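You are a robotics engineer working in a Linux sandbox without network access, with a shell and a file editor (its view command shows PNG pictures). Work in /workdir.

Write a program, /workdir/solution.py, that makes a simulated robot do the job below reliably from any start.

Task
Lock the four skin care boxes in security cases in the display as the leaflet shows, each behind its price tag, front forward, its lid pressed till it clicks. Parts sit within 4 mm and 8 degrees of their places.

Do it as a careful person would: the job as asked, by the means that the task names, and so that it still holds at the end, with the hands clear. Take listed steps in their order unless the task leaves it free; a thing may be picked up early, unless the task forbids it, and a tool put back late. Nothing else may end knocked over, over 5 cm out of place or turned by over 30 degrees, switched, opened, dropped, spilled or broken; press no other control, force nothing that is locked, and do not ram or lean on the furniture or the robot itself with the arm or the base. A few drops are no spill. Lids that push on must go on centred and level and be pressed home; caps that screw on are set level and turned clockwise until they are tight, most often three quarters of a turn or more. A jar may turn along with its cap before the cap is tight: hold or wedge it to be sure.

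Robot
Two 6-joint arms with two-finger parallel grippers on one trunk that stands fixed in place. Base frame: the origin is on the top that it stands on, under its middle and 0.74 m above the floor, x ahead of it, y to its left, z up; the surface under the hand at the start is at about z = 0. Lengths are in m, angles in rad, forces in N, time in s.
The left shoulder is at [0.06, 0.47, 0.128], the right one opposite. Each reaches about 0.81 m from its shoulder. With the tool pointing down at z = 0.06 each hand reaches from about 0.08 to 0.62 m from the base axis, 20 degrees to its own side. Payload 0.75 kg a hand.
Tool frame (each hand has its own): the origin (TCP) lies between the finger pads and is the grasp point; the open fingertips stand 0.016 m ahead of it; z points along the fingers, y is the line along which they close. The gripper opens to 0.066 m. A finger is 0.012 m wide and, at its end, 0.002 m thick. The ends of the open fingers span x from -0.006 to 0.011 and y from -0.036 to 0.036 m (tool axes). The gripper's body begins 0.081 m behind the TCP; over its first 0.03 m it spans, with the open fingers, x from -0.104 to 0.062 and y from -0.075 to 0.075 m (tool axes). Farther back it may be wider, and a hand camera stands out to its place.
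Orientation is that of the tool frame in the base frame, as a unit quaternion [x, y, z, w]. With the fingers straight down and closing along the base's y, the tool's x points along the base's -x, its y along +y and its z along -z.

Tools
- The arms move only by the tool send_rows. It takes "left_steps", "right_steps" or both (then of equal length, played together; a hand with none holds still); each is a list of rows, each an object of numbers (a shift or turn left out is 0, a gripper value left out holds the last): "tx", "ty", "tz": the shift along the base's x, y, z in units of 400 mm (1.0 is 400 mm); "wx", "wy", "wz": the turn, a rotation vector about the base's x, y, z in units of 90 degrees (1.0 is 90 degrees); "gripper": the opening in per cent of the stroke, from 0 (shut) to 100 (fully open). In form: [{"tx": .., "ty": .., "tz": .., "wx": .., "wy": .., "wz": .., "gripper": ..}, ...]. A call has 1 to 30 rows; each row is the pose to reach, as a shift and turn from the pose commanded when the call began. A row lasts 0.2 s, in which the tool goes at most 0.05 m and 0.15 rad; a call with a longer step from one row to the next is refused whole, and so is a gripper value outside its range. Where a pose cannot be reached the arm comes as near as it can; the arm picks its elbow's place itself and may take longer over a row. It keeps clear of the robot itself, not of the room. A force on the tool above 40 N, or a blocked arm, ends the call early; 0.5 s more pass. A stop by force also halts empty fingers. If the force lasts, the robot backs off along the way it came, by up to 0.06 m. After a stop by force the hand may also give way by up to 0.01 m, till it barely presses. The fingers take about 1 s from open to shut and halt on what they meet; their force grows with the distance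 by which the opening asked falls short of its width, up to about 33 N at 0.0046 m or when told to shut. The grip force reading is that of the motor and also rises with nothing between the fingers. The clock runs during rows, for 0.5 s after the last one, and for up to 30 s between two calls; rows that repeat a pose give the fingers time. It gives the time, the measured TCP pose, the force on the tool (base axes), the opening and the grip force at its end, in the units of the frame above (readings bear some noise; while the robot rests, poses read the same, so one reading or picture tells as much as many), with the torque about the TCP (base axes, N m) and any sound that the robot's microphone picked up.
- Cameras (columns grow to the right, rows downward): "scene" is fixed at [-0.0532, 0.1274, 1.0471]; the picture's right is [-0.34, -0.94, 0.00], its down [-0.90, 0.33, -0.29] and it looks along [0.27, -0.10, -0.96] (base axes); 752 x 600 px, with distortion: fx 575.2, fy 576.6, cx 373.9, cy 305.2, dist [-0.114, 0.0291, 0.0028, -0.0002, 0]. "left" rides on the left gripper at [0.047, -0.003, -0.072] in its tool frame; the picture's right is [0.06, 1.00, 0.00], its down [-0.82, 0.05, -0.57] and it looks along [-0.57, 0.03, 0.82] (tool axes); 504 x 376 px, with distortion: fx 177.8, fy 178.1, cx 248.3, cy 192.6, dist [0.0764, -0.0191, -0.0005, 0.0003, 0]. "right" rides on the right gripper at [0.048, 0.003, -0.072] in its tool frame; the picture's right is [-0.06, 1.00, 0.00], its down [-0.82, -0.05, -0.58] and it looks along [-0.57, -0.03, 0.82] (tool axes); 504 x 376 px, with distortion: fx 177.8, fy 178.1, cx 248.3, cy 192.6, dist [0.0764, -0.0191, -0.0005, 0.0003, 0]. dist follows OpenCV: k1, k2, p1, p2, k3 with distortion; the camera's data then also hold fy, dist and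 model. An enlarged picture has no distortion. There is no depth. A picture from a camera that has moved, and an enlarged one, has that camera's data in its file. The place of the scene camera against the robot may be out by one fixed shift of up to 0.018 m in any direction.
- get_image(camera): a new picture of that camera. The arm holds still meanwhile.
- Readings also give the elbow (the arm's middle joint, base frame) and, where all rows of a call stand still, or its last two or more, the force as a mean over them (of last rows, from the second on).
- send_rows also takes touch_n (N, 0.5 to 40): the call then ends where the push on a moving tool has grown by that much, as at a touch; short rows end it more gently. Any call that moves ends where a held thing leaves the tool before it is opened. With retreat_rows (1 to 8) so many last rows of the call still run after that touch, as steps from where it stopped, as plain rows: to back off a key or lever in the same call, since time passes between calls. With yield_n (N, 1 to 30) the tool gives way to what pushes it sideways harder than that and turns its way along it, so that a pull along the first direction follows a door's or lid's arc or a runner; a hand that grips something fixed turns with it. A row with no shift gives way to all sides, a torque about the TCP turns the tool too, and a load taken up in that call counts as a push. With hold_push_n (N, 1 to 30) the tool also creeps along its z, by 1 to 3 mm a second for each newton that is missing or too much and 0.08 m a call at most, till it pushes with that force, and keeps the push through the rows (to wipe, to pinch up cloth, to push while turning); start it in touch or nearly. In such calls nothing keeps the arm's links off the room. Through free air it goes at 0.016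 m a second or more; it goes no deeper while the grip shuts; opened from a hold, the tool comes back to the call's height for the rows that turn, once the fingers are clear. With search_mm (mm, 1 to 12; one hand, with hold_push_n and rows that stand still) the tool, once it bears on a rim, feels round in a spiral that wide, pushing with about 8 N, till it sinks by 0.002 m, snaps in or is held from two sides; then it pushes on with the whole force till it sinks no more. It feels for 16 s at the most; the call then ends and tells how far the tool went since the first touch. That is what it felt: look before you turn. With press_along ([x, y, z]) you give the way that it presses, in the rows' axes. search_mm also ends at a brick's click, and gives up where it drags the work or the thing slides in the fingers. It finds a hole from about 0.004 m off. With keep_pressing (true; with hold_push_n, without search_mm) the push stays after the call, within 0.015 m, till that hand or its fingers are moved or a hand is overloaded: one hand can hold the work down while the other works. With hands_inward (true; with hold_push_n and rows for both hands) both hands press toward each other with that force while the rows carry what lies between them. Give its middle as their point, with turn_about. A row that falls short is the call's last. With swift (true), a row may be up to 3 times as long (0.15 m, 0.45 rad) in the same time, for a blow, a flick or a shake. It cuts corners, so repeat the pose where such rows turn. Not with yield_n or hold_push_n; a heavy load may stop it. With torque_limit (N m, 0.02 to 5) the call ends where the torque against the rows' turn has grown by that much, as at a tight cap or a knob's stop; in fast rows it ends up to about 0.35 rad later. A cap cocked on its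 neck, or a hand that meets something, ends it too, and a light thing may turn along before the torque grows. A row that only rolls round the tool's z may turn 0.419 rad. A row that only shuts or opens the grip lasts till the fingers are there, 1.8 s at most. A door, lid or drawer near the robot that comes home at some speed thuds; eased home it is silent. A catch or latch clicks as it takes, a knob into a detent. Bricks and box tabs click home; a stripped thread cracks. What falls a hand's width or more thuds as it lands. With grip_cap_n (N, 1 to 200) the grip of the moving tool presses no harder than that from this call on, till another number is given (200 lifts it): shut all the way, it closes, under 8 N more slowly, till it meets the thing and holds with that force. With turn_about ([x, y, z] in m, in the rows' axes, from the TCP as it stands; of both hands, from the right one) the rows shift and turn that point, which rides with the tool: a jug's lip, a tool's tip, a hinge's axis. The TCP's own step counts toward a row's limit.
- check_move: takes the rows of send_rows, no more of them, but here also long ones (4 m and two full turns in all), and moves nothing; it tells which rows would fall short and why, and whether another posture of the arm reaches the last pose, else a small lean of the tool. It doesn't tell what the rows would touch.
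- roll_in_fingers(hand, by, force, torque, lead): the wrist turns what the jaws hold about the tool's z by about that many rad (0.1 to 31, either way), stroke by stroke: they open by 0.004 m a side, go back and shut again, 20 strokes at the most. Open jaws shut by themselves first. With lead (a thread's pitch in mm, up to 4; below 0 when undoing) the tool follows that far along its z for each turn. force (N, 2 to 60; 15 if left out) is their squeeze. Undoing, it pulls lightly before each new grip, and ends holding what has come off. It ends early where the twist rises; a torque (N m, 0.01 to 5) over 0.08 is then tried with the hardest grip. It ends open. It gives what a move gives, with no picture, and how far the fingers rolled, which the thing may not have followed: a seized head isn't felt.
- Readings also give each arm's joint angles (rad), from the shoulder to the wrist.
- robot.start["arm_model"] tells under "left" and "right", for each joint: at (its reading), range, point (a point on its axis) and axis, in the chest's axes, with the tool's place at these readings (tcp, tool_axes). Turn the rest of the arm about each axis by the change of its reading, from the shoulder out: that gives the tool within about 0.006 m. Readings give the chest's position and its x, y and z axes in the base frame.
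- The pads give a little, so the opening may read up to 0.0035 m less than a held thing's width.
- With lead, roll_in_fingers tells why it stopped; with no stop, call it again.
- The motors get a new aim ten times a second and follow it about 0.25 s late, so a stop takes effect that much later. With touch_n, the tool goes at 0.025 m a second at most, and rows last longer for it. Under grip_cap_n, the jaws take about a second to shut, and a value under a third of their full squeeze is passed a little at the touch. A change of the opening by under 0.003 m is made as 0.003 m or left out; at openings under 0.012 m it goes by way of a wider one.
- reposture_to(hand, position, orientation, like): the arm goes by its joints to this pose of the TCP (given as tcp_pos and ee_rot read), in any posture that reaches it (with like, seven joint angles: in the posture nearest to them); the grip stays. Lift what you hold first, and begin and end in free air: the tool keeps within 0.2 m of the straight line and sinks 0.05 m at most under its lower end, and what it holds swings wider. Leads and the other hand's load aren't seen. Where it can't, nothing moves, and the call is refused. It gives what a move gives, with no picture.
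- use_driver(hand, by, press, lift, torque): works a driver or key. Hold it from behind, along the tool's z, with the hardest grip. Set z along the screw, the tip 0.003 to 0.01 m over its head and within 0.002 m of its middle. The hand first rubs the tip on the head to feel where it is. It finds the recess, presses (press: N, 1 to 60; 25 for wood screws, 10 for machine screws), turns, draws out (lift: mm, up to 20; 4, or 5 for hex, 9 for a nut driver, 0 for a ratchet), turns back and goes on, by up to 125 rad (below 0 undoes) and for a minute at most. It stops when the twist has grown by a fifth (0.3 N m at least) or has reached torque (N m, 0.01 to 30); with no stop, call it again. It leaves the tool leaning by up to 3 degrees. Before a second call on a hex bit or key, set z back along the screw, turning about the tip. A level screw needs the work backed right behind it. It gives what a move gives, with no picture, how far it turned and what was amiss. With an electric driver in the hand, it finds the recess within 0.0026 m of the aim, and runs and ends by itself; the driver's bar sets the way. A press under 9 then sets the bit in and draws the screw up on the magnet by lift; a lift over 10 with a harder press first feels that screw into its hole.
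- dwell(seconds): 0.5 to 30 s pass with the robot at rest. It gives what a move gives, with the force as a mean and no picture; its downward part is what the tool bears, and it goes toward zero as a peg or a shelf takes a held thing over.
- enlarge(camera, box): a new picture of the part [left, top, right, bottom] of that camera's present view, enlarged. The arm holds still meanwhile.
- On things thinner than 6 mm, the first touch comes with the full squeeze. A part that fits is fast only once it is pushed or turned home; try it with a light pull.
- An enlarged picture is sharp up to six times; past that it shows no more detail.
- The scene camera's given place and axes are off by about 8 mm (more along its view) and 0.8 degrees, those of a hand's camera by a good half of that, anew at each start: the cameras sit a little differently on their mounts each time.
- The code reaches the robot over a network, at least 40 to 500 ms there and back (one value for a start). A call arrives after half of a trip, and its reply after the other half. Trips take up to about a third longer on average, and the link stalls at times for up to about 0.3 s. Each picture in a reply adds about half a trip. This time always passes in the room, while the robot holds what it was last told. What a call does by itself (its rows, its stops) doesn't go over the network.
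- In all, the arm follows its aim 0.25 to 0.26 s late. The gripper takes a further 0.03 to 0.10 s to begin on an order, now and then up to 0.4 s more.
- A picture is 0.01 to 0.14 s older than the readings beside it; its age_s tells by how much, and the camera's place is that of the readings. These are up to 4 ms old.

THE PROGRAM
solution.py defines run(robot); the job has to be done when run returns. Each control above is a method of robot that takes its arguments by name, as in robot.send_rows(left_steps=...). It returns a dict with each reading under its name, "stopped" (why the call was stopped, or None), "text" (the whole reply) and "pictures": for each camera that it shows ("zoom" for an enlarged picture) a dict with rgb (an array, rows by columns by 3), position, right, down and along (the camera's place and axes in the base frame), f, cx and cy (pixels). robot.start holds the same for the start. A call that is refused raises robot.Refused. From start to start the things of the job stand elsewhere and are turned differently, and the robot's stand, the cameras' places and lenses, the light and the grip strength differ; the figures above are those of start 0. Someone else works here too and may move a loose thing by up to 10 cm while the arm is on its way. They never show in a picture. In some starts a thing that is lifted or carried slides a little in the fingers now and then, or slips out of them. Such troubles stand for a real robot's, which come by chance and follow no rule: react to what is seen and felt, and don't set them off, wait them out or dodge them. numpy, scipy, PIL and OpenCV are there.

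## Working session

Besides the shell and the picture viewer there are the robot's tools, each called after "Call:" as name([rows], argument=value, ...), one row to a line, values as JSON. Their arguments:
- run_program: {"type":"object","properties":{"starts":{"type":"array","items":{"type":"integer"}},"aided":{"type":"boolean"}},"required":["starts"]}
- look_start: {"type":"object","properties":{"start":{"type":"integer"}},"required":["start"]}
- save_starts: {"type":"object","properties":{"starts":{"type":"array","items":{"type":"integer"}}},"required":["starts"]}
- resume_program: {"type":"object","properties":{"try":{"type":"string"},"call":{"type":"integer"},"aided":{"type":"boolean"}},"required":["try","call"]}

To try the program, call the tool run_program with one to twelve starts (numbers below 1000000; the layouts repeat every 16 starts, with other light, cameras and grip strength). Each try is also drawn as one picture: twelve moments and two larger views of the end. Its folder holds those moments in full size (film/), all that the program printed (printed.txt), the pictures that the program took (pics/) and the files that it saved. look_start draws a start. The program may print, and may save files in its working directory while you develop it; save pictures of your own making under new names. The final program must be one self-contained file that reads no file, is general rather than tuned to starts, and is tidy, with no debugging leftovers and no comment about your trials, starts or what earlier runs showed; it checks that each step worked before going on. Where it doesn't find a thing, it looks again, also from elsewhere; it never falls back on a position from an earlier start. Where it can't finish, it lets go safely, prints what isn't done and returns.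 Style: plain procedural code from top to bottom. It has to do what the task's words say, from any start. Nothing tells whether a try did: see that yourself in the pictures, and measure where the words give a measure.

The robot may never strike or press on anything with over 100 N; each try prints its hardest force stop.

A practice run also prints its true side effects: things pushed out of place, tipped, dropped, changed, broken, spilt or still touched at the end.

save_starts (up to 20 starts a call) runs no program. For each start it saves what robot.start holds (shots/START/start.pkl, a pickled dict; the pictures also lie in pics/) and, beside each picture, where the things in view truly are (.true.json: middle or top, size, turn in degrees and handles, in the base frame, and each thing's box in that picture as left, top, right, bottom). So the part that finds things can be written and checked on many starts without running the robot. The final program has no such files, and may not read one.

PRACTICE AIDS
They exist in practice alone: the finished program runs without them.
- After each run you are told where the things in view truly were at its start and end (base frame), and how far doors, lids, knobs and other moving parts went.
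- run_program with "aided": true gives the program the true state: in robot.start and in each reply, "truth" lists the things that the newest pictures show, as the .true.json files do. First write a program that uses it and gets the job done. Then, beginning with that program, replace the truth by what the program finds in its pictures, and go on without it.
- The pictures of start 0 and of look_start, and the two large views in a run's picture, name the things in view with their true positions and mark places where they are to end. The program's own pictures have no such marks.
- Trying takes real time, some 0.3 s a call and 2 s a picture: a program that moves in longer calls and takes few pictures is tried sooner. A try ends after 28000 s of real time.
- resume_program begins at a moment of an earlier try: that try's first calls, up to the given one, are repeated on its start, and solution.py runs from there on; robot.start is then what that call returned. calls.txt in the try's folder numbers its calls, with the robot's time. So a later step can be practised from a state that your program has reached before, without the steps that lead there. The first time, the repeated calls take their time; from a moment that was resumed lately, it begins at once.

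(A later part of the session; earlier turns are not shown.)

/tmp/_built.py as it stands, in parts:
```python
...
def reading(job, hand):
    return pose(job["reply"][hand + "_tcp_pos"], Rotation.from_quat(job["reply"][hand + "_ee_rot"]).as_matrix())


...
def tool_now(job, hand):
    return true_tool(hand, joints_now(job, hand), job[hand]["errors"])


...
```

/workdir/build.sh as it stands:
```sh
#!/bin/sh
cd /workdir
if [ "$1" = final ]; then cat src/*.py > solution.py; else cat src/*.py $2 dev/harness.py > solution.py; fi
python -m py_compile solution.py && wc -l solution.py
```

Call:
run_program(starts=[115,228,296,271,202,209,211,282,359,250,345,311], aided=true)

```text
start 115: the program ran to its end; ended at 694 s after 498 calls; force stops 0; side effects: none; picture: runs/035_start115/film.png
truly, at the start (base frame, m): tall security case middle [0.382, 0.409, 0.043], turned -82.0 degrees; serum box middle [0.158, -0.129, 0.049], turned -108.0 degrees; wide security case middle [0.369, 0.293, 0.025], turned 111.0 degrees; night cream box middle [0.45, -0.223, 0.031], turned -44.0 degrees; wide security case middle [0.365, -0.004, 0.025], turned -28.0 degrees; day cream box middle [0.402, 0.184, 0.031], turned -128.0 degrees; tall security case middle [0.232, -0.199, 0.043], turned -113.0 degrees; sun fluid box middle [0.395, 0.477, 0.049], turned -102.0 degrees; tall lock lid middle [0.168, 0.185, 0.017], turned -76.0 degrees; wide lock lid middle [0.22, 0.42, 0.017], turned -75.0 degrees; wide lock lid middle [0.14, -0.279, 0.017], turned -102.0 degrees; tall lock lid middle [0.283, -0.363, 0.017], turned -80.0 degrees; security case leaflet middle [0.584, 0.141, 0.133], turned -88.0 degrees
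truly, at the end (base frame, m): tall security case middle [0.264, 0.177, 0.051], turned -90.0 degrees; serum box middle [0.266, 0.175, 0.061], turned -90.0 degrees; wide security case middle [0.266, 0.104, 0.033], turned -90.0 degrees; night cream box middle [0.265, 0.104, 0.043], turned -90.0 degrees; wide security case middle [0.264, 0.015, 0.033], turned -90.0 degrees; day cream box middle [0.263, 0.015, 0.043], turned -90.0 degrees; tall security case middle [0.264, -0.058, 0.051], turned 180.0 degrees; sun fluid box middle [0.264, -0.058, 0.061], turned -90.0 degrees; tall lock lid middle [0.264, 0.177, 0.103], turned 0.0 degrees; wide lock lid middle [0.266, 0.104, 0.067], turned 90.0 degrees; wide lock lid middle [0.264, 0.015, 0.067], turned 90.0 degrees; tall lock lid middle [0.264, -0.058, 0.103], turned -90.0 degrees
All four boxes are locked in their cases.
3 troubles ['the wide case is not seen where it was', 'the left arm fell short: out of reach', 'the wide lid is not seen where it was set down']

start 228: the program ran to its end; ended at 552 s after 364 calls; force stops 0; side effects: none; picture: runs/035_start228/film.png
truly, at the start (base frame, m): tall security case middle [0.468, 0.249, 0.043], turned -58.0 degrees; serum box middle [0.181, -0.131, 0.049], turned -88.0 degrees; wide security case middle [0.373, 0.218, 0.025], turned -86.0 degrees; night cream box middle [0.336, -0.33, 0.031], turned -67.0 degrees; wide security case middle [0.378, -0.079, 0.025], turned 6.0 degrees; day cream box middle [0.369, 0.09, 0.031], turned -98.0 degrees; tall security case middle [0.328, -0.228, 0.043], turned -97.0 degrees; sun fluid box middle [0.314, 0.474, 0.049], turned -92.0 degrees; tall lock lid middle [0.228, 0.274, 0.017], turned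 -48.0 degrees; wide lock lid middle [0.14, 0.287, 0.017], turned -67.0 degrees; wide lock lid middle [0.138, -0.249, 0.017], turned -55.0 degrees; tall lock lid middle [0.248, -0.335, 0.017], turned 44.0 degrees; security case leaflet middle [0.606, -0.025, 0.133], turned -72.0 degrees
truly, at the end (base frame, m): tall security case middle [0.264, 0.128, 0.051], turned 180.0 degrees; serum box middle [0.265, 0.127, 0.061], turned -90.0 degrees; wide security case middle [0.264, 0.054, 0.033], turned 90.0 degrees; night cream box middle [0.264, 0.053, 0.043], turned -90.0 degrees; wide security case middle [0.264, -0.034, 0.033], turned -90.0 degrees; day cream box middle [0.264, -0.034, 0.043], turned -90.0 degrees; tall security case middle [0.264, -0.107, 0.051], turned -180.0 degrees; sun fluid box middle [0.265, -0.107, 0.061], turned -90.0 degrees; tall lock lid middle [0.264, 0.128, 0.103], turned -180.0 degrees; wide lock lid middle [0.264, 0.054, 0.067], turned 90.0 degrees; wide lock lid middle [0.264, -0.034, 0.067], turned 90.0 degrees; tall lock lid middle [0.264, -0.107, 0.103], turned 0.0 degrees; shelf divider middle [0.335, -0.85, 0.037], turned -90.0 degrees; shelf divider middle [0.335, -0.892, 0.037], turned -90.0 degrees; shelf divider middle [0.335, -0.934, 0.037], turned -90.0 degrees; shelf ticket middle [0.26, -1.022, 0.03], turned -90.0 degrees
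All four boxes are locked in their cases.
3 troubles ['the wide case is not seen where it was', 'the wide case is not seen where it was', 'the right arm fell short: stopped in row 6 (right hand): the']

start 296: the program ran to its end; ended at 497 s after 387 calls; force stops 0; side effects: none; picture: runs/035_start296/film.png
truly, at the start (base frame, m): tall security case middle [0.334, 0.414, 0.043], turned -83.0 degrees; serum box middle [0.292, -0.212, 0.049], turned -82.0 degrees; wide security case middle [0.345, 0.315, 0.025], turned -106.0 degrees; night cream box middle [0.416, -0.283, 0.031], turned -86.0 degrees; wide security case middle [0.379, -0.039, 0.025], turned 44.0 degrees; day cream box middle [0.348, 0.09, 0.031], turned -91.0 degrees; tall security case middle [0.417, -0.195, 0.043], turned 154.0 degrees; sun fluid box middle [0.397, 0.465, 0.049], turned 128.0 degrees; tall lock lid middle [0.266, 0.315, 0.017], turned -91.0 degrees; wide lock lid middle [0.144, 0.295, 0.017], turned 66.0 degrees; wide lock lid middle [0.123, -0.157, 0.017], turned -84.0 degrees; tall lock lid middle [0.328, -0.279, 0.017], turned -100.0 degrees; security case leaflet middle [0.594, 0.172, 0.133], turned -71.0 degrees
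truly, at the end (base frame, m): tall security case middle [0.265, 0.178, 0.051], turned 179.0 degrees; serum box middle [0.266, 0.177, 0.061], turned -91.0 degrees; wide security case middle [0.264, 0.104, 0.033], turned 90.0 degrees; night cream box middle [0.264, 0.104, 0.043], turned -90.0 degrees; wide security case middle [0.265, 0.015, 0.033], turned -90.0 degrees; day cream box middle [0.266, 0.016, 0.043], turned -90.0 degrees; tall security case middle [0.265, -0.058, 0.051], turned 0.0 degrees; sun fluid box middle [0.263, -0.057, 0.061], turned -90.0 degrees; tall lock lid middle [0.265, 0.178, 0.103], turned 0.0 degrees; wide lock lid middle [0.264, 0.104, 0.067], turned 90.0 degrees; wide lock lid middle [0.265, 0.015, 0.067], turned 90.0 degrees; tall lock lid middle [0.265, -0.058, 0.103], turned -180.0 degrees; shelf divider middle [0.335, -0.8, 0.037], turned -90.0 degrees; shelf divider middle [0.335, -0.842, 0.037], turned -90.0 degrees; shelf divider middle [0.335, -0.884, 0.037], turned -90.0 degrees; shelf ticket middle [0.26, -0.972, 0.03], turned -90.0 degrees
All four boxes are locked in their cases.
1 troubles ['the tall lid does not go in']

start 271: the program ran to its end; ended at 534 s after 480 calls; force stops 0; side effects: none; picture: runs/035_start271/film.png
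truly, at the start (base frame, m): tall security case middle [0.467, 0.302, 0.043], turned -45.0 degrees; serum box middle [0.219, -0.17, 0.049], turned -69.0 degrees; wide security case middle [0.461, 0.217, 0.025], turned -100.0 degrees; night cream box middle [0.408, -0.298, 0.031], turned -90.0 degrees; wide security case middle [0.386, -0.065, 0.025], turned -93.0 degrees; day cream box middle [0.384, 0.15, 0.031], turned -111.0 degrees; tall security case middle [0.333, -0.2, 0.043], turned -112.0 degrees; sun fluid box middle [0.451, 0.467, 0.049], turned -52.0 degrees; tall lock lid middle [0.172, 0.27, 0.017], turned -89.0 degrees; wide lock lid middle [0.233, 0.428, 0.017], turned -160.0 degrees; wide lock lid middle [0.175, -0.319, 0.017], turned -57.0 degrees; tall lock lid middle [0.219, -0.415, 0.017], turned -101.0 degrees; security case leaflet middle [0.553, -0.063, 0.133], turned -88.0 degrees
truly, at the end (base frame, m): tall security case middle [0.266, 0.178, 0.051], turned 179.0 degrees; serum box middle [0.266, 0.178, 0.061], turned -91.0 degrees; wide security case middle [0.265, 0.103, 0.033], turned 90.0 degrees; night cream box middle [0.265, 0.104, 0.043], turned -90.0 degrees; wide security case middle [0.264, 0.015, 0.033], turned -90.0 degrees; day cream box middle [0.265, 0.015, 0.043], turned -90.0 degrees; tall security case middle [0.265, -0.058, 0.051], turned -180.0 degrees; sun fluid box middle [0.266, -0.057, 0.061], turned -90.0 degrees; tall lock lid middle [0.266, 0.178, 0.103], turned -1.0 degrees; wide lock lid middle [0.265, 0.103, 0.067], turned 90.0 degrees; wide lock lid middle [0.264, 0.015, 0.067], turned 90.0 degrees; tall lock lid middle [0.265, -0.058, 0.103], turned -179.0 degrees; shelf ticket middle [0.26, -0.972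, 0.03], turned -90.0 degrees; shelf ticket middle [0.31, -0.972, 0.03], turned -90.0 degrees; shelf divider middle [0.335, -0.884, 0.037], turned -90.0 degrees; shelf divider middle [0.335, -0.842, 0.037], turned -90.0 degrees
All four boxes are locked in their cases.
1 troubles ['the wide case is not seen where it was']

start 202: the program ran to its end; ended at 462 s after 640 calls; force stops 0; side effects: none; picture: runs/035_start202/film.png
truly, at the start (base frame, m): tall security case middle [0.301, 0.38, 0.043], turned -60.0 degrees; serum box middle [0.094, -0.137, 0.049], turned -152.0 degrees; wide security case middle [0.33, 0.213, 0.025], turned -1.0 degrees; night cream box middle [0.351, -0.337, 0.031], turned 85.0 degrees; wide security case middle [0.319, -0.086, 0.025], turned -61.0 degrees; day cream box middle [0.311, 0.094, 0.031], turned 128.0 degrees; tall security case middle [0.272, -0.234, 0.043], turned -100.0 degrees; sun fluid box middle [0.369, 0.318, 0.049], turned -123.0 degrees; tall lock lid middle [0.225, 0.25, 0.017], turned -89.0 degrees; wide lock lid middle [0.222, 0.383, 0.017], turned -76.0 degrees; wide lock lid middle [0.12, -0.276, 0.017], turned -112.0 degrees; tall lock lid middle [0.252, -0.305, 0.017], turned -4.0 degrees; security case leaflet middle [0.504, 0.017, 0.133], turned -94.0 degrees
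truly, at the end (base frame, m): tall security case middle [0.216, 0.127, 0.051], turned -91.0 degrees; serum box middle [0.215, 0.126, 0.061], turned -91.0 degrees; wide security case middle [0.215, -0.034, 0.033], turned 90.0 degrees; night cream box middle [0.214, 0.055, 0.043], turned -90.0 degrees; wide security case middle [0.214, 0.055, 0.033], turned -90.0 degrees; day cream box middle [0.215, -0.033, 0.043], turned -90.0 degrees; tall security case middle [0.214, -0.108, 0.051], turned -90.0 degrees; sun fluid box middle [0.215, -0.108, 0.061], turned -91.0 degrees; tall lock lid middle [0.216, 0.127, 0.103], turned 179.0 degrees; wide lock lid middle [0.214, 0.055, 0.067], turned 90.0 degrees; wide lock lid middle [0.215, -0.034, 0.067], turned -90.0 degrees; tall lock lid middle [0.214, -0.108, 0.103], turned 0.0 degrees
All four boxes are locked in their cases.
0 troubles []

start 209: the program ran to its end; ended at 636 s after 523 calls; force stops 0; side effects: none; picture: runs/035_start209/film.png
truly, at the start (base frame, m): tall security case middle [0.339, 0.383, 0.043], turned 133.0 degrees; serum box middle [0.115, -0.245, 0.049], turned -80.0 degrees; wide security case middle [0.407, 0.199, 0.025], turned -114.0 degrees; night cream box middle [0.299, -0.35, 0.031], turned -92.0 degrees; wide security case middle [0.328, -0.074, 0.025], turned -75.0 degrees; day cream box middle [0.33, 0.059, 0.031], turned -172.0 degrees; tall security case middle [0.223, -0.211, 0.043], turned -120.0 degrees; sun fluid box middle [0.395, 0.309, 0.049], turned -42.0 degrees; tall lock lid middle [0.302, 0.136, 0.017], turned -81.0 degrees; wide lock lid middle [0.117, 0.225, 0.017], turned -99.0 degrees; wide lock lid middle [0.077, -0.326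, 0.017], turned -71.0 degrees; tall lock lid middle [0.279, -0.44, 0.017], turned 43.0 degrees; security case leaflet middle [0.537, -0.127, 0.133], turned -71.0 degrees; shelf divider middle [0.285, -0.85, 0.037], turned -90.0 degrees
truly, at the end (base frame, m): tall security case middle [0.215, 0.128, 0.051], turned -91.0 degrees; serum box middle [0.215, 0.127, 0.061], turned -91.0 degrees; wide security case middle [0.215, 0.054, 0.033], turned 90.0 degrees; night cream box middle [0.216, 0.053, 0.043], turned -90.0 degrees; wide security case middle [0.214, -0.034, 0.033], turned -90.0 degrees; day cream box middle [0.215, -0.034, 0.043], turned -90.0 degrees; tall security case middle [0.215, -0.106, 0.051], turned 0.0 degrees; sun fluid box middle [0.216, -0.105, 0.061], turned -90.0 degrees; tall lock lid middle [0.215, 0.128, 0.103], turned -1.0 degrees; wide lock lid middle [0.215, 0.054, 0.067], turned -90.0 degrees; wide lock lid middle [0.214, -0.034, 0.067], turned -90.0 degrees; tall lock lid middle [0.215, -0.106, 0.103], turned -90.0 degrees; shelf divider middle [0.285, -0.85, 0.037], turned -90.0 degrees; shelf divider middle [0.285, -0.892, 0.037], turned -90.0 degrees; shelf divider middle [0.285, -0.934, 0.037], turned -90.0 degrees; shelf ticket middle [0.21, -1.022, 0.03], turned -90.0 degrees
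All four boxes are locked in their cases.
3 troubles ['the day cream is not seen where it was', 'the sun fluid does not go in', 'the right arm fell short: out of reach']

start 211: the program ran to its end; ended at 709 s after 648 calls; force stops 0; side effects: none; picture: runs/035_start211/film.png
truly, at the start (base frame, m): tall security case middle [0.382, 0.409, 0.043], turned -82.0 degrees; serum box middle [0.158, -0.129, 0.049], turned -108.0 degrees; wide security case middle [0.369, 0.293, 0.025], turned 111.0 degrees; night cream box middle [0.45, -0.223, 0.031], turned -44.0 degrees; wide security case middle [0.365, -0.004, 0.025], turned -28.0 degrees; day cream box middle [0.402, 0.184, 0.031], turned -128.0 degrees; tall security case middle [0.232, -0.199, 0.043], turned -113.0 degrees; sun fluid box middle [0.395, 0.477, 0.049], turned -102.0 degrees; tall lock lid middle [0.168, 0.185, 0.017], turned -76.0 degrees; wide lock lid middle [0.22, 0.42, 0.017], turned -75.0 degrees; wide lock lid middle [0.14, -0.279, 0.017], turned -102.0 degrees; tall lock lid middle [0.283, -0.363, 0.017], turned -80.0 degrees; security case leaflet middle [0.584, 0.141, 0.133], turned -88.0 degrees
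truly, at the end (base frame, m): tall security case middle [0.264, 0.178, 0.051], turned 90.0 degrees; serum box middle [0.264, 0.178, 0.061], turned -90.0 degrees; wide security case middle [0.265, 0.104, 0.033], turned 90.0 degrees; night cream box middle [0.265, 0.104, 0.043], turned -90.0 degrees; wide security case middle [0.264, 0.016, 0.033], turned -90.0 degrees; day cream box middle [0.264, 0.016, 0.043], turned -90.0 degrees; tall security case middle [0.264, -0.056, 0.051], turned 0.0 degrees; sun fluid box middle [0.265, -0.055, 0.061], turned -91.0 degrees; tall lock lid middle [0.264, 0.178, 0.103], turned 180.0 degrees; wide lock lid middle [0.265, 0.104, 0.067], turned -90.0 degrees; wide lock lid middle [0.264, 0.016, 0.067], turned -90.0 degrees; tall lock lid middle [0.264, -0.056, 0.103], turned 91.0 degrees; shelf divider middle [0.335, -0.8, 0.037], turned -90.0 degrees; shelf divider middle [0.335, -0.842, 0.037], turned -90.0 degrees; shelf divider middle [0.335, -0.884, 0.037], turned -90.0 degrees; shelf ticket middle [0.26, -0.972, 0.03], turned -90.0 degrees
All four boxes are locked in their cases.
4 troubles ['the wide case is not seen where it was', 'the left arm fell short: out of reach', 'the left arm fell short: out of reach', 'the left arm fell short: out of reach']

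start 282: the program ran to its end; ended at 557 s after 487 calls; force stops 0; side effects: none; picture: runs/035_start282/film.png
truly, at the start (base frame, m): tall security case middle [0.301, 0.38, 0.043], turned -60.0 degrees; serum box middle [0.094, -0.137, 0.049], turned -152.0 degrees; wide security case middle [0.33, 0.213, 0.025], turned -1.0 degrees; night cream box middle [0.351, -0.337, 0.031], turned 85.0 degrees; wide security case middle [0.319, -0.086, 0.025], turned -61.0 degrees; day cream box middle [0.311, 0.094, 0.031], turned 128.0 degrees; tall security case middle [0.272, -0.234, 0.043], turned -100.0 degrees; sun fluid box middle [0.369, 0.318, 0.049], turned -123.0 degrees; tall lock lid middle [0.225, 0.25, 0.017], turned -89.0 degrees; wide lock lid middle [0.222, 0.383, 0.017], turned -76.0 degrees; wide lock lid middle [0.12, -0.276, 0.017], turned -112.0 degrees; tall lock lid middle [0.252, -0.305, 0.017], turned -4.0 degrees; security case leaflet middle [0.504, 0.017, 0.133], turned -94.0 degrees
truly, at the end (base frame, m): tall security case middle [0.215, 0.127, 0.051], turned -90.0 degrees; serum box middle [0.214, 0.126, 0.061], turned -90.0 degrees; wide security case middle [0.215, -0.035, 0.033], turned 90.0 degrees; night cream box middle [0.214, 0.055, 0.043], turned -91.0 degrees; wide security case middle [0.214, 0.055, 0.033], turned -90.0 degrees; day cream box middle [0.214, -0.035, 0.043], turned -91.0 degrees; tall security case middle [0.214, -0.107, 0.051], turned -90.0 degrees; sun fluid box middle [0.215, -0.106, 0.061], turned -90.0 degrees; tall lock lid middle [0.215, 0.127, 0.103], turned -180.0 degrees; wide lock lid middle [0.214, 0.055, 0.067], turned 89.0 degrees; wide lock lid middle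 [0.215, -0.035, 0.067], turned -90.0 degrees; tall lock lid middle [0.214, -0.107, 0.103], turned -89.0 degrees
All four boxes are locked in their cases.
0 troubles []

start 359: the program ran to its end; ended at 477 s after 341 calls; force stops 0; side effects: none; picture: runs/035_start359/film.png
truly, at the start (base frame, m): tall security case middle [0.359, 0.42, 0.043], turned -54.0 degrees; serum box middle [0.171, -0.152, 0.049], turned 128.0 degrees; wide security case middle [0.346, 0.31, 0.025], turned -94.0 degrees; night cream box middle [0.327, -0.279, 0.031], turned -97.0 degrees; wide security case middle [0.361, -0.072, 0.025], turned -119.0 degrees; day cream box middle [0.384, 0.14, 0.031], turned -91.0 degrees; tall security case middle [0.377, -0.178, 0.043], turned -94.0 degrees; sun fluid box middle [0.329, 0.489, 0.049], turned -89.0 degrees; tall lock lid middle [0.125, 0.249, 0.017], turned -94.0 degrees; wide lock lid middle [0.267, 0.389, 0.017], turned -87.0 degrees; wide lock lid middle [0.165, -0.28, 0.017], turned -86.0 degrees; tall lock lid middle [0.42, -0.346, 0.017], turned -81.0 degrees; security case leaflet middle [0.589, 0.034, 0.133], turned -109.0 degrees
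truly, at the end (base frame, m): tall security case middle [0.264, 0.178, 0.051], turned 90.0 degrees; serum box middle [0.263, 0.178, 0.061], turned -90.0 degrees; wide security case middle [0.265, 0.105, 0.033], turned -90.0 degrees; night cream box middle [0.266, 0.106, 0.043], turned -90.0 degrees; wide security case middle [0.265, 0.016, 0.033], turned -90.0 degrees; day cream box middle [0.264, 0.017, 0.043], turned -90.0 degrees; tall security case middle [0.266, -0.057, 0.051], turned 0.0 degrees; sun fluid box middle [0.266, -0.057, 0.061], turned -92.0 degrees; tall lock lid middle [0.264, 0.178, 0.103], turned 90.0 degrees; wide lock lid middle [0.265, 0.105, 0.067], turned -90.0 degrees; wide lock lid middle [0.265, 0.016, 0.067], turned -90.0 degrees; tall lock lid middle [0.266, -0.057, 0.103], turned 90.0 degrees; shelf divider middle [0.335, -0.8, 0.037], turned -90.0 degrees; shelf divider middle [0.335, -0.842, 0.037], turned -90.0 degrees; shelf divider middle [0.335, -0.884, 0.037], turned -90.0 degrees; shelf ticket middle [0.26, -0.972, 0.03], turned -90.0 degrees
All four boxes are locked in their cases.
0 troubles []

start 250: the program ran to its end; ended at 557 s after 663 calls; force stops 0; side effects: none; picture: runs/035_start250/film.png
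truly, at the start (base frame, m): tall security case middle [0.301, 0.38, 0.043], turned -60.0 degrees; serum box middle [0.094, -0.137, 0.049], turned -152.0 degrees; wide security case middle [0.33, 0.213, 0.025], turned -1.0 degrees; night cream box middle [0.351, -0.337, 0.031], turned 85.0 degrees; wide security case middle [0.319, -0.086, 0.025], turned -61.0 degrees; day cream box middle [0.311, 0.094, 0.031], turned 128.0 degrees; tall security case middle [0.272, -0.234, 0.043], turned -100.0 degrees; sun fluid box middle [0.369, 0.318, 0.049], turned -123.0 degrees; tall lock lid middle [0.225, 0.25, 0.017], turned -89.0 degrees; wide lock lid middle [0.222, 0.383, 0.017], turned -76.0 degrees; wide lock lid middle [0.12, -0.276, 0.017], turned -112.0 degrees; tall lock lid middle [0.252, -0.305, 0.017], turned -4.0 degrees; security case leaflet middle [0.504, 0.017, 0.133], turned -94.0 degrees
truly, at the end (base frame, m): tall security case middle [0.215, 0.127, 0.051], turned -90.0 degrees; serum box middle [0.215, 0.125, 0.061], turned -90.0 degrees; wide security case middle [0.214, 0.055, 0.033], turned 90.0 degrees; night cream box middle [0.215, 0.055, 0.043], turned -90.0 degrees; wide security case middle [0.215, -0.035, 0.033], turned -90.0 degrees; day cream box middle [0.215, -0.035, 0.043], turned -89.0 degrees; tall security case middle [0.215, -0.108, 0.051], turned -180.0 degrees; sun fluid box middle [0.215, -0.108, 0.061], turned -89.0 degrees; tall lock lid middle [0.215, 0.127, 0.103], turned -180.0 degrees; wide lock lid middle [0.214, 0.055, 0.067], turned 90.0 degrees; wide lock lid middle [0.215, -0.035, 0.067], turned -90.0 degrees; tall lock lid middle [0.215, -0.108, 0.103], turned 0.0 degrees
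All four boxes are locked in their cases.
0 troubles []

start 345: the program ran to its end; ended at 528 s after 466 calls; force stops 1, the hardest at 40 N; side effects: none; picture: runs/035_start345/film.png
truly, at the start (base frame, m): tall security case middle [0.323, 0.335, 0.043], turned -83.0 degrees; serum box middle [0.22, -0.285, 0.049], turned -78.0 degrees; wide security case middle [0.39, 0.202, 0.025], turned 12.0 degrees; night cream box middle [0.366, -0.351, 0.031], turned -108.0 degrees; wide security case middle [0.388, -0.135, 0.025], turned 45.0 degrees; day cream box middle [0.396, 0.013, 0.031], turned -119.0 degrees; tall security case middle [0.355, -0.261, 0.043], turned -123.0 degrees; sun fluid box middle [0.48, 0.351, 0.049], turned -19.0 degrees; tall lock lid middle [0.361, 0.114, 0.017], turned -98.0 degrees; wide lock lid middle [0.138, 0.3, 0.017], turned -67.0 degrees; wide lock lid middle [0.144, -0.268, 0.017], turned -76.0 degrees; tall lock lid middle [0.233, -0.4, 0.017], turned -34.0 degrees; security case leaflet middle [0.579, -0.033, 0.133], turned -79.0 degrees
truly, at the end (base frame, m): tall security case middle [0.264, 0.078, 0.051], turned 0.0 degrees; serum box middle [0.265, 0.077, 0.061], turned -90.0 degrees; wide security case middle [0.264, -0.083, 0.033], turned 90.0 degrees; night cream box middle [0.264, 0.005, 0.043], turned -90.0 degrees; wide security case middle [0.265, 0.004, 0.033], turned 90.0 degrees; day cream box middle [0.264, -0.083, 0.043], turned -90.0 degrees; tall security case middle [0.266, -0.156, 0.051], turned 0.0 degrees; sun fluid box middle [0.266, -0.155, 0.061], turned -90.0 degrees; tall lock lid middle [0.264, 0.078, 0.103], turned 0.0 degrees; wide lock lid middle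 [0.264, -0.083, 0.067], turned -90.0 degrees; wide lock lid middle [0.265, 0.004, 0.067], turned -90.0 degrees; tall lock lid middle [0.266, -0.156, 0.103], turned 0.0 degrees; shelf divider middle [0.335, -0.9, 0.037], turned -90.0 degrees; shelf divider middle [0.335, -0.942, 0.037], turned -90.0 degrees; shelf divider middle [0.335, -0.984, 0.037], turned -90.0 degrees
All four boxes are locked in their cases.
3 troubles ['the wide lid is not seen where it was set down', 'the left arm fell short: stopped in row 3 (left hand): the f', 'the fingers did not close on the tall lid']

start 311: the program ran to its end; ended at 473 s after 344 calls; force stops 0; side effects: none; picture: runs/035_start311/film.png
truly, at the start (base frame, m): tall security case middle [0.359, 0.42, 0.043], turned -54.0 degrees; serum box middle [0.171, -0.152, 0.049], turned 128.0 degrees; wide security case middle [0.346, 0.31, 0.025], turned -94.0 degrees; night cream box middle [0.327, -0.279, 0.031], turned -97.0 degrees; wide security case middle [0.361, -0.072, 0.025], turned -119.0 degrees; day cream box middle [0.384, 0.14, 0.031], turned -91.0 degrees; tall security case middle [0.377, -0.178, 0.043], turned -94.0 degrees; sun fluid box middle [0.329, 0.489, 0.049], turned -89.0 degrees; tall lock lid middle [0.125, 0.249, 0.017], turned -94.0 degrees; wide lock lid middle [0.267, 0.389, 0.017], turned -87.0 degrees; wide lock lid middle [0.165, -0.28, 0.017], turned -86.0 degrees; tall lock lid middle [0.42, -0.346, 0.017], turned -81.0 degrees; security case leaflet middle [0.589, 0.034, 0.133], turned -109.0 degrees
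truly, at the end (base frame, m): tall security case middle [0.266, 0.177, 0.051], turned -90.0 degrees; serum box middle [0.266, 0.176, 0.061], turned -90.0 degrees; wide security case middle [0.265, 0.104, 0.033], turned 90.0 degrees; night cream box middle [0.265, 0.105, 0.043], turned -90.0 degrees; wide security case middle [0.264, 0.015, 0.033], turned 90.0 degrees; day cream box middle [0.264, 0.015, 0.043], turned -90.0 degrees; tall security case middle [0.265, -0.058, 0.051], turned -180.0 degrees; sun fluid box middle [0.264, -0.058, 0.061], turned -90.0 degrees; tall lock lid middle [0.266, 0.177, 0.103], turned -90.0 degrees; wide lock lid middle [0.265, 0.104, 0.067], turned 90.0 degrees; wide lock lid middle [0.264, 0.015, 0.067], turned 90.0 degrees; tall lock lid middle [0.265, -0.058, 0.103], turned -90.0 degrees; shelf ticket middle [0.26, -0.972, 0.03], turned -90.0 degrees; shelf ticket middle [0.31, -0.972, 0.03], turned -90.0 degrees; shelf divider middle [0.335, -0.884, 0.037], turned -90.0 degrees; shelf divider middle [0.335, -0.842, 0.037], turned -90.0 degrees
All four boxes are locked in their cases.
0 troubles []
```

```bash
cd /workdir; cp -r src /tmp/src_v7; ./build.sh final; cp solution.py /tmp/final_v7.py; grep -n -B12 -A3 "TROUBLE" runs/035_start345/log.txt | cut -c1-260 | head -90
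```

```text
2101 solution.py
102-  L067 #275 t=335 r ok 0.0s arm[  0.4   0.7   0.5 |-0.16 -0.11  0.25] d:0.74/45 wl:0.75/18 wl:0.91/80
103-  L068 #277 t=337 r ok 0.0s arm[ -0.0   0.5   0.3 | 0.23  0.07  0.46] d:0.41/18 wl:0.96/77
104-  gripped 53.2 force 33
105-  L069 #280 t=344 r ok 0.1s arm[  0.7  -0.1  -0.1 |-0.10 -0.12 -0.49] inhand[ -0.1   0.1   0.1 |-0.53  0.34  0.10] goal[  0.4  -0.2  33.8 |-0.78  0.73  0.11] d:0.96/66 s:1.00/23 dc:0.69/7 tl:0.87/7 wl:0.78/21 wc:1.00/15 tc:0.89/6 *wl:0.84/72
106-  L070 #282 t=345 r ok 0.1s arm[ -0.2  -0.0  -0.2 | 0.03 -0.02  0.03] inhand[  0.1  -0.0  -0.0 | 0.06  0.12  0.05] goal[ -0.8  -1.1  27.7 |-0.15  0.07  0.06] d:0.97/65 s:1.00/26 dc:0.66/8 tl:0.94/8 wl:0.75/21 wc:1.00/15 tc:0.88/17 *wl:0.89/72
107-  L071 #284 t=347 r ok 0.1s arm[  0.2   0.1  -0.0 | 0.02 -0.01  0.01] inhand[ -0.0   0.0   0.1 |-0.04  0.03  0.03] goal[ -0.6  -0.4  27.8 | 0.07  0.01  0.06] d:0.97/66 s:0.97/26 dc:0.75/8 tl:0.81/8 wl:0.79/20 wc:1.00/15 tc:0.88/12 *wl:0.92/72
108-  L072 #286 t=349 r ok 0.1s arm[ -0.0   0.2   0.1 |-0.03 -0.07 -0.00] inhand[  0.0   0.0  -0.1 |-0.14 -0.01 -0.14] goal[ -0.1   0.1  16.9 |-0.41  0.27 -0.07] d:0.98/64 s:0.89/32 dc:0.60/8 tl:0.89/9 wl:0.73/21 wc:1.00/14 tc:0.91/17 *wl:0.83/72
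109-  L073 #288 t=350 r ok 0.1s arm[ -0.1   0.1   0.0 | 0.08 -0.01  0.01] inhand[ -0.0  -0.0   0.1 | 0.39 -0.13  0.04] goal[ -0.6  -0.6  12.0 | 0.03 -0.38 -0.02] d:0.98/63 s:0.89/33 dc:0.71/9 tl:0.94/8 wl:0.76/21 wc:1.00/13 tc:0.80/17 *wl:0.86/72
110-  L074 #290 t=352 r ok 0.1s arm[ -0.1  -0.1  -0.3 |-0.02  0.03  0.00] inhand[  0.0   0.0  -0.1 |-0.19 -0.08  0.05] goal[ -0.0   0.2   3.7 | 0.17 -0.39 -0.07] d:0.94/69 s:0.87/37 dc:0.64/8 tl:0.90/9 wl:0.73/21 wc:1.00/13 tc:0.77/16 *wl:0.87/72
111-   #291 t=354 send_rows   heard: snap
112-  PRESS [ 9  0 18]* [-6  1 -1]
113-  L075 #295 t=358 r ok 0.1s arm[  0.2  -0.1   0.2 | 0.12  0.00  0.10] d:0.95/130 s:0.68/34 dc:0.92/8 tl:0.96/16 wl:0.79/31 wl:0.49/80 wc:1.00/18
114:  TROUBLE the wide lid is not seen where it was set down
115-SURVEY #304 0.2s d(266,-40,13) s(267,76,61) nc(266,5,43) dc(265,-85,43) sf(266,-156,61) tl(362,116,16) tl(234,-402,17) wl(138,304,17) wl(266,5,67) wc(266,5,33) wc(265,-83,33) tc(266,-157,51) tc(266,77,51) []
116-PICK #324 t=370 wide lid [0.138 0.304 0.017] left tilt -8 cost 0.7 slot 2 
117-  L076 #326 t=380 l ok 0.2s arm[  0.2   2.7  -3.4 |-0.31 -0.10 -0.20] d:0.75/73 s:0.78/33 sf:0.73/17 tl:0.97/30 tl:0.86/16 wl:1.00/83 wl:0.77/19
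118-  L077 #328 t=382 l ok 0.1s arm[ -0.1  -0.2   0.1 | 0.10  0.01  0.14] d:0.76/73 s:0.77/33 sf:0.89/18 tl:0.99/30 tl:0.76/16 wl:1.00/82 wl:0.85/19
119-  L078 #330 t=384 l ok 0.1s arm[  0.3  -0.7   0.4 |-0.08  0.00 -0.02] d:0.68/78 s:0.75/21 dc:0.72/7 tl:0.86/34 tl:0.71/16 wl:0.98/81 wl:0.87/10
120-  gripped 53.2 force 33
121-  L079 #333 t=392 l ok 0.1s arm[ -0.7  -1.4  -0.6 | 0.13 -0.05  0.14] inhand[  0.7  -0.0   0.1 | 0.41  0.19 -0.17] goal[ -0.8  -0.9  39.1 | 0.42  0.38  0.35] d:0.99/35 sf:1.00/17 tl:1.00/22 wl:0.22/8 wc:1.00/11 *wl:0.88/76
122-  L080 #335 t=394 l ok 0.1s arm[ -0.3  -0.3   0.4 | 0.00 -0.19  0.03] inhand[  0.0   0.0  -0.0 |-0.02  0.14  0.10] goal[ -1.0  -0.8  29.8 | 0.24  0.17  0.20] d:0.89/39 sf:1.00/23 tl:1.00/19 wl:0.09/6 wc:1.00/11 tc:1.00/6 *wl:0.88/76
123-  L081 #337 t=395 l ok 0.1s arm[ -0.1   0.1   0.0 |-0.02 -0.05 -0.06] inhand[ -0.1  -0.0   0.1 |-0.00 -0.22 -0.15] goal[ -1.2   2.7  30.1 | 0.66 -0.05 -0.09] d:0.84/46 sf:1.00/22 tl:1.00/19 wl:0.21/12 tc:0.81/7 *wl:0.87/76
124-  L082 #339 t=397 l ok 0.1s arm[ -0.1  -0.2  -0.3 | 0.08 -0.03 -0.06] inhand[ -0.1  -0.0   0.0 | 0.06 -0.08  0.04] goal[ -0.5   0.7  30.9 |-0.23  0.07 -0.18] d:0.81/41 sf:1.00/21 tl:1.00/20 wl:0.71/7 tc:0.89/6 *wl:0.89/76
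125-  L083 #341 t=399 l ok 0.1s arm[  0.3  -0.1   0.2 |-0.01 -0.03  0.08] inhand[  0.1  -0.0  -0.1 |-0.09  0.05 -0.03] goal[ -0.3   0.7  11.5 | 0.37  0.21 -0.07] d:0.77/40 sf:0.89/31 tl:0.97/10 wl:0.66/11 tc:1.00/15 *wl:0.90/76
126-  L084 #343 t=400 l ok 0.1s arm[  0.0  -0.1   0.2 |-0.06 -0.04  0.01] inhand[ -0.0  -0.0   0.0 | 0.04  0.01  0.01] goal[  0.2   1.3  16.2 |-0.08 -0.03  0.11] d:0.74/42 sf:0.86/28 tl:1.00/14 wl:0.45/11 tc:0.96/15 *wl:0.91/76
127-  L085 #345 t=402 l ok 0.1s arm[ -0.3   0.1  -0.0 | 0.02 -0.00 -0.04] inhand[ -0.0   0.0   0.0 |-0.02 -0.02  0.03] goal[  0.5  -0.0  15.2 |-0.50 -0.28  0.19] d:0.85/38 sf:0.86/28 tl:1.00/14 wl:0.84/6 tc:1.00/15 *wl:0.91/76
128-  L086 #347 t=404 l ok 0.1s arm[  0.1   0.0  -0.2 |-0.04  0.02  0.00] inhand[ -0.0  -0.0   0.0 | 0.00 -0.02  0.01] goal[ -0.1   0.5   6.6 |-0.49 -0.33  0.25] d:0.76/38 sf:0.88/33 tl:0.97/9 wl:0.72/9 tc:0.92/15 *wl:0.92/76
129-   #350 t=408 send_rows STOPPED stopped in row 3 (left hand): the force on the tool passed its limit at 40 N (the readings are from after the stop); the commanded pose is now the measured one heard: snap
130:  TROUBLE the left arm fell short: stopped in row 3 (left hand): the force on the tool passed its limit at 40 N (the readings are from after the stop); the commanded pose is now the measured one
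131-  L087 #353 t=411 l ok 0.1s arm[  0.3  -0.1  -0.1 |-0.04  0.17 -0.01] d:0.99/90 sf:0.90/33 tl:1.00/23 wl:0.57/82 tc:1.00/16
132-  PUT slot 2 [ -0.2   1.1   0.0 | 0.00 -0.00  0.17]
133-PICK #373 t=411 tall lid [0.362 0.116 0.016] left tilt -0 cost 0.7 slot 0 
134-  L088 #376 t=421 l ok 0.1s arm[ -1.6   0.9  -0.4 | 0.09  0.09 -0.23] d:1.00/38 tl:1.00/67
135-  L089 #378 t=422 l ok 0.0s arm[ -0.9  -0.2   0.1 | 0.00 -0.02  0.01] d:1.00/37 tl:0.99/67
136-  L090 #380 t=424 l ok 0.0s arm[ -0.2  -0.2   0.1 | 0.04 -0.10  0.02] d:1.00/37 tl:0.99/67
137-  L091 #382 t=426 l ok 0.0s arm[ -0.1   0.1   0.0 |-0.04 -0.01  0.00] d:0.95/42 tl:0.97/67
138-  L092 #384 t=428 l ok 0.0s arm[  0.2  -0.6   0.2 | 0.17 -0.20  0.03] d:1.00/25 tl:0.95/71
139-  L093 #386 t=430 l ok 0.0s arm[ -0.3  -0.0   0.1 | 0.05 -0.04 -0.02] d:1.00/25 tl:0.95/71
140-  L094 #388 t=431 l ok 0.0s arm[ -0.0   0.1   0.1 | 0.05 -0.00 -0.01] d:1.00/25 tl:0.95/71
141:  TROUBLE the fingers did not close on the tall lid
142-SURVEY #396 0.2s d(266,-40,13) s(266,77,61) nc(266,5,43) dc(265,-85,43) sf(266,-155,61) tl(358,115,17) tl(233,-402,17) wl(265,-83,67) wl(265,4,67) wc(266,5,33) wc(265,-83,33) tc(266,-157,51) tc(266,77,51) []
143-PICK #416 t=443 tall lid [ 0.233 -0.402  0.017] right tilt 0 cost 1.3 slot 3 
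144-  L095 #418 t=453 r ok 0.1s arm[ -0.5  -0.1  -0.6 |-0.19  0.18  0.21] d:0.67/44 sf:0.90/15 tl:0.90/8 tl:1.00/67 tc:1.00/8
```

```bash
cd /workdir && python - <<'EOF'
import pickle,numpy as np
M=pickle.load(open('runs/035_start345/moves.pkl','rb'))
for n,name,kw,r in M:
    if 385<=n<=392: print(n,name,r['left_width'],r['left_grip_force'],np.round(r['left_tcp_pos'],4),r['left_force'],r.get('stopped'),[ (round(x.get('gripper',-1))) for x in kw.get('left_steps',[])][-1:])
EOF
for s in 211 115 209; do echo == $s; grep -n "TROUBLE\|out of reach\|^PICK\|SURVEY\|VISIT" runs/035_start$s/log.txt | cut -c1-230 | grep -B3 -A1 "out of reach"; done
```

```text
385 send_rows 0.0661 0.1 [0.3615 0.1086 0.0395] [1.8, -1.0, 2.1] None [-1]
387 send_rows 0.0661 0.1 [0.3612 0.1086 0.039 ] [0.2, -0.3, 2.0] None [-1]
389 send_rows 0.0661 0.0 [0.3609 0.1088 0.0385] [0.0, -0.6, 2.0] None [100]
390 send_rows 0.0661 0.1 [0.3669 0.1097 0.1772] [-0.2, -0.1, -3.4] None [-1]
391 send_rows 0.0661 0.1 [0.1466 0.7019 0.3129] [1.8, 3.1, 3.2] None [-1]
392 reposture_to 0.0661 0.1 [0.1418 0.7014 0.3016] [-0.7, -0.5, 1.4] None []
== 211
105:PICK #199 t=356 tall lid [0.168 0.185 0.017] left tilt 0 cost 0.5 slot 0 read
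119:PICK #277 t=393 wide lid [ 0.14  -0.28   0.017] right tilt 0 cost 0.0 slot 2 
138:PICK #332 t=455 wide lid [0.22  0.426 0.017] left tilt 1 cost 2.0 slot 1 
140:   #338 t=479 send_rows   left hand out of reach, approached as far as the arm can: row 2 (row 2: the arm would meet the robot's body; short by 0.006 m and 0.0 rad)
141:  TROUBLE the left arm fell short: out of reach
142:SURVEY #345 0.1s d(265,61,13) s(264,178,61) nc(265,103,43) dc(264,16,43) sf(265,-56,61) tl(283,-364,16) wl(220,423,18) wl(265,16,67) tc(264,178,51) wc(265,104,33) tc(265,-56,51) wc(265,16,33) tl(265,179,103) []
143:PICK #363 t=492 tall lid [ 0.283 -0.364  0.016] right tilt 0 cost 0.0 slot 3 
157:PICK #448 t=530 wide lid [0.221 0.424 0.018] left tilt 19 cost 4.1 DETOUR [0.3   0.4   0.017] 
159:   #454 t=564 send_rows   left hand out of reach, approached as far as the arm can: row 4 (row 4: the arm would meet the robot's body; short by 0.006 m and 0.0 rad)
160:  TROUBLE the left arm fell short: out of reach
161:SURVEY #462 0.1s d(265,61,13) s(264,178,61) nc(265,103,43) dc(264,16,43) sf(265,-56,61) tl(265,-56,103) wl(220,423,18) wl(265,16,67) tc(264,178,51) wc(265,104,33) tc(265,-56,51) wc(265,16,33) tl(265,178,103) []
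162:PICK #519 t=577 wide lid [0.22  0.423 0.018] left tilt 1 cost 5.0 slot 1 
164:   #523 t=603 send_rows   left hand out of reach, approached as far as the arm can: row 2 (row 2: the arm would meet the robot's body; short by 0.007 m and 0.0 rad)
165:  TROUBLE the left arm fell short: out of reach
166:SURVEY #531 0.1s d(265,61,13) s(264,178,61) nc(265,103,43) dc(264,16,43) sf(265,-56,61) tl(265,-56,103) wl(220,423,18) wl(265,16,67) tc(264,178,51) wc(265,104,33) tc(265,-56,51) wc(265,16,33) tl(265,178,103) []
== 115
142:PICK #287 t=479 tall lid [ 0.284 -0.368  0.018] right tilt -1 cost 0.0 slot 3 
156:PICK #328 t=520 tall lid [0.17  0.185 0.017] left tilt 0 cost 0.3 slot 0 
169:PICK #367 t=572 wide lid [0.222 0.422 0.016] left tilt -0 cost 1.9 slot 1 
171:   #371 t=587 send_rows   left hand out of reach, approached as far as the arm can: row 2 (row 2: the arm would meet the robot's body; short by 0.014 m and 0.0 rad)
172:  TROUBLE the left arm fell short: out of reach
173:SURVEY #377 0.1s d(266,59,13) s(267,177,61) nc(266,105,43) dc(265,16,43) sf(266,-57,61) tl(266,-58,103) tl(267,177,103) wl(222,422,16) wc(266,15,33) tc(266,-58,51) wc(267,104,33) tc(267,176,51) wl(266,16,67) []
== 209
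121:PICK #239 t=376 serum [ 0.116 -0.248  0.048] right tilt -27 cost 2.2 slot 0 read
130:PICK #300 t=413 wide lid [0.117 0.226 0.017] left tilt 0 cost 0.1 slot 1 
145:PICK #352 t=456 wide lid [ 0.078 -0.328  0.016] right tilt 0 cost 1.3 slot 2 
147:   #358 t=477 send_rows   right hand out of reach, approached as far as the arm can: row 2 (row 2: the arm would meet the robot's body; short by 0.01 m and 0.0 rad)
148:  TROUBLE the right arm fell short: out of reach
149:SURVEY #366 0.2s d(216,10,13) nc(216,57,43) dc(216,-32,43) sf(217,-105,60) tl(303,136,17) wl(216,55,67) tl(280,-442,17) wl(78,-327,17) wc(216,-34,33) wc(216,54,33) tc(216,127,51) tc(216,-106,51) s(216,127,61) []
```

```bash
cd /workdir && cat > /tmp/t.py <<'EOF'
import sys; sys.path.insert(0,'/workdir/dev')
from lib import *
M=pickle.load(open('runs/035_start345/moves.pkl','rb'))
for n,name,kw,r in M:
    if 349<=n<=389 and name!='check_move': print(n,name,np.round(r['left_tcp_pos'],4),r['left_force'],np.round(r['left_joint angles'],3),[round(kw['left_steps'][-1].get(k,0)*400,1) for k in('tx','ty','tz')] if 'left_steps' in kw else '')
for k in range(88,95):
    st,hand,P,focus,truth=pickle.load(open('runs/035_start345/looks/%03d.pkl'%k,'rb')); job=pickle.loads(st); t=job['things'][focus[0]]
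    print(k,job['left']['synced'],'cmd',job['left']['command'][:3,3],'read',reading(job,'left')[:3,3],'true',tool_now(job,'left')[:3,3],t['pose'][:3,3],job['left']['lag_down'],job['left']['lag_up'])
EOF
python /tmp/t.py
```

```text
349 send_rows [ 0.259 -0.087  0.083] [5.2, -21.6, 22.6] [ 1.196  0.792  0.     0.836  0.098  1.333 -0.38 ] [-1.5, 11.2, -32.5]
350 send_rows [ 0.259 -0.086  0.083] [-3.1, 8.9, -4.9] [ 1.197  0.791  0.     0.838  0.089  1.335 -0.384] [-0.8, 5.2, -13.2]
351 send_rows [ 0.259 -0.086  0.083] [-2.4, 6.2, -2.3] [ 1.197  0.792  0.     0.836  0.089  1.335 -0.384] [0.0, 0.0, 0.0]
352 send_rows [ 0.259 -0.089  0.138] [-4.9, 10.4, -3.6] [ 1.197  0.794  0.     0.654  0.094  1.492 -0.379] [0.6, -2.1, 48.8]
374 reposture_to [ 0.26  -0.089  0.138] [-2.9, 7.1, -1.7] [ 1.196  0.796  0.     0.651  0.094  1.494 -0.379] 
375 send_rows [0.362 0.108 0.089] [0.5, -0.7, 2.6] [0.864 0.421 0.    1.45  0.026 1.23  0.747] [102.2, 200.2, -56.3]
377 send_rows [0.362 0.109 0.087] [-1.6, 2.5, 0.0] [0.864 0.422 0.    1.457 0.026 1.225 0.75 ] [-0.6, -1.6, 0.6]
379 send_rows [0.362 0.109 0.087] [1.6, -1.8, 3.1] [0.864 0.422 0.    1.456 0.026 1.227 0.745] [0.5, -0.2, -0.2]
381 send_rows [0.361 0.109 0.086] [-0.5, -0.4, 2.0] [0.862 0.422 0.    1.457 0.035 1.227 0.738] [-0.3, 0.1, -0.0]
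383 send_rows [0.362 0.107 0.041] [1.1, -1.4, 2.0] [0.864 0.478 0.    1.527 0.031 1.093 0.742] [0.5, -0.4, -48.1]
385 send_rows [0.361 0.109 0.04 ] [1.8, -1.0, 2.1] [0.864 0.48  0.    1.532 0.031 1.091 0.742] [-0.3, 0.7, -0.1]
387 send_rows [0.361 0.109 0.039] [0.2, -0.3, 2.0] [0.864 0.48  0.    1.532 0.035 1.091 0.742] [0.2, -0.0, -0.1]
389 send_rows [0.361 0.109 0.038] [0.0, -0.6, 2.0] [0.862 0.48  0.    1.534 0.038 1.091 0.737] [0.0, 0.0, 0.0]
88 False cmd [0.362 0.112 0.076] read [0.362 0.108 0.089] true [0.367 0.112 0.087] [0.362 0.116 0.016] [-0.002 -0.043 -0.014 -0.001 -0.002 -0.004] [ 0.002  0.001  0.001  0.003 -0.     0.003]
89 False cmd [0.361 0.111 0.076] read [0.362 0.109 0.087] true [0.365 0.114 0.084] [0.36  0.116 0.017] [-0.002 -0.043 -0.014 -0.001 -0.002 -0.004] [ 0.002  0.001  0.001  0.003 -0.     0.003]
90 False cmd [0.361 0.111 0.076] read [0.362 0.109 0.087] true [0.364 0.114 0.084] [0.36  0.115 0.017] [-0.002 -0.043 -0.014 -0.001 -0.002 -0.004] [ 0.002  0.001  0.001  0.003 -0.     0.003]
91 False cmd [0.361 0.111 0.076] read [0.361 0.109 0.086] true [0.363 0.113 0.083] [0.359 0.115 0.017] [-0.002 -0.043 -0.014 -0.001 -0.002 -0.004] [ 0.002  0.001  0.001  0.003 -0.     0.003]
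92 False cmd [0.362 0.11  0.028] read [0.362 0.107 0.041] true [0.363 0.112 0.038] [0.359 0.115 0.017] [-0.002 -0.043 -0.014 -0.001 -0.002 -0.004] [ 0.002  0.001  0.001  0.003 -0.     0.003]
93 False cmd [0.361 0.111 0.028] read [0.361 0.109 0.04 ] true [0.363 0.113 0.037] [0.359 0.115 0.017] [-0.002 -0.043 -0.014 -0.001 -0.002 -0.004] [ 0.002  0.001  0.001  0.003 -0.     0.003]
94 False cmd [0.362 0.111 0.028] read [0.361 0.109 0.039] true [0.362 0.113 0.036] [0.358 0.115 0.017] [-0.002 -0.043 -0.014 -0.001 -0.002 -0.004] [ 0.002  0.001  0.001  0.003 -0.     0.003]
```

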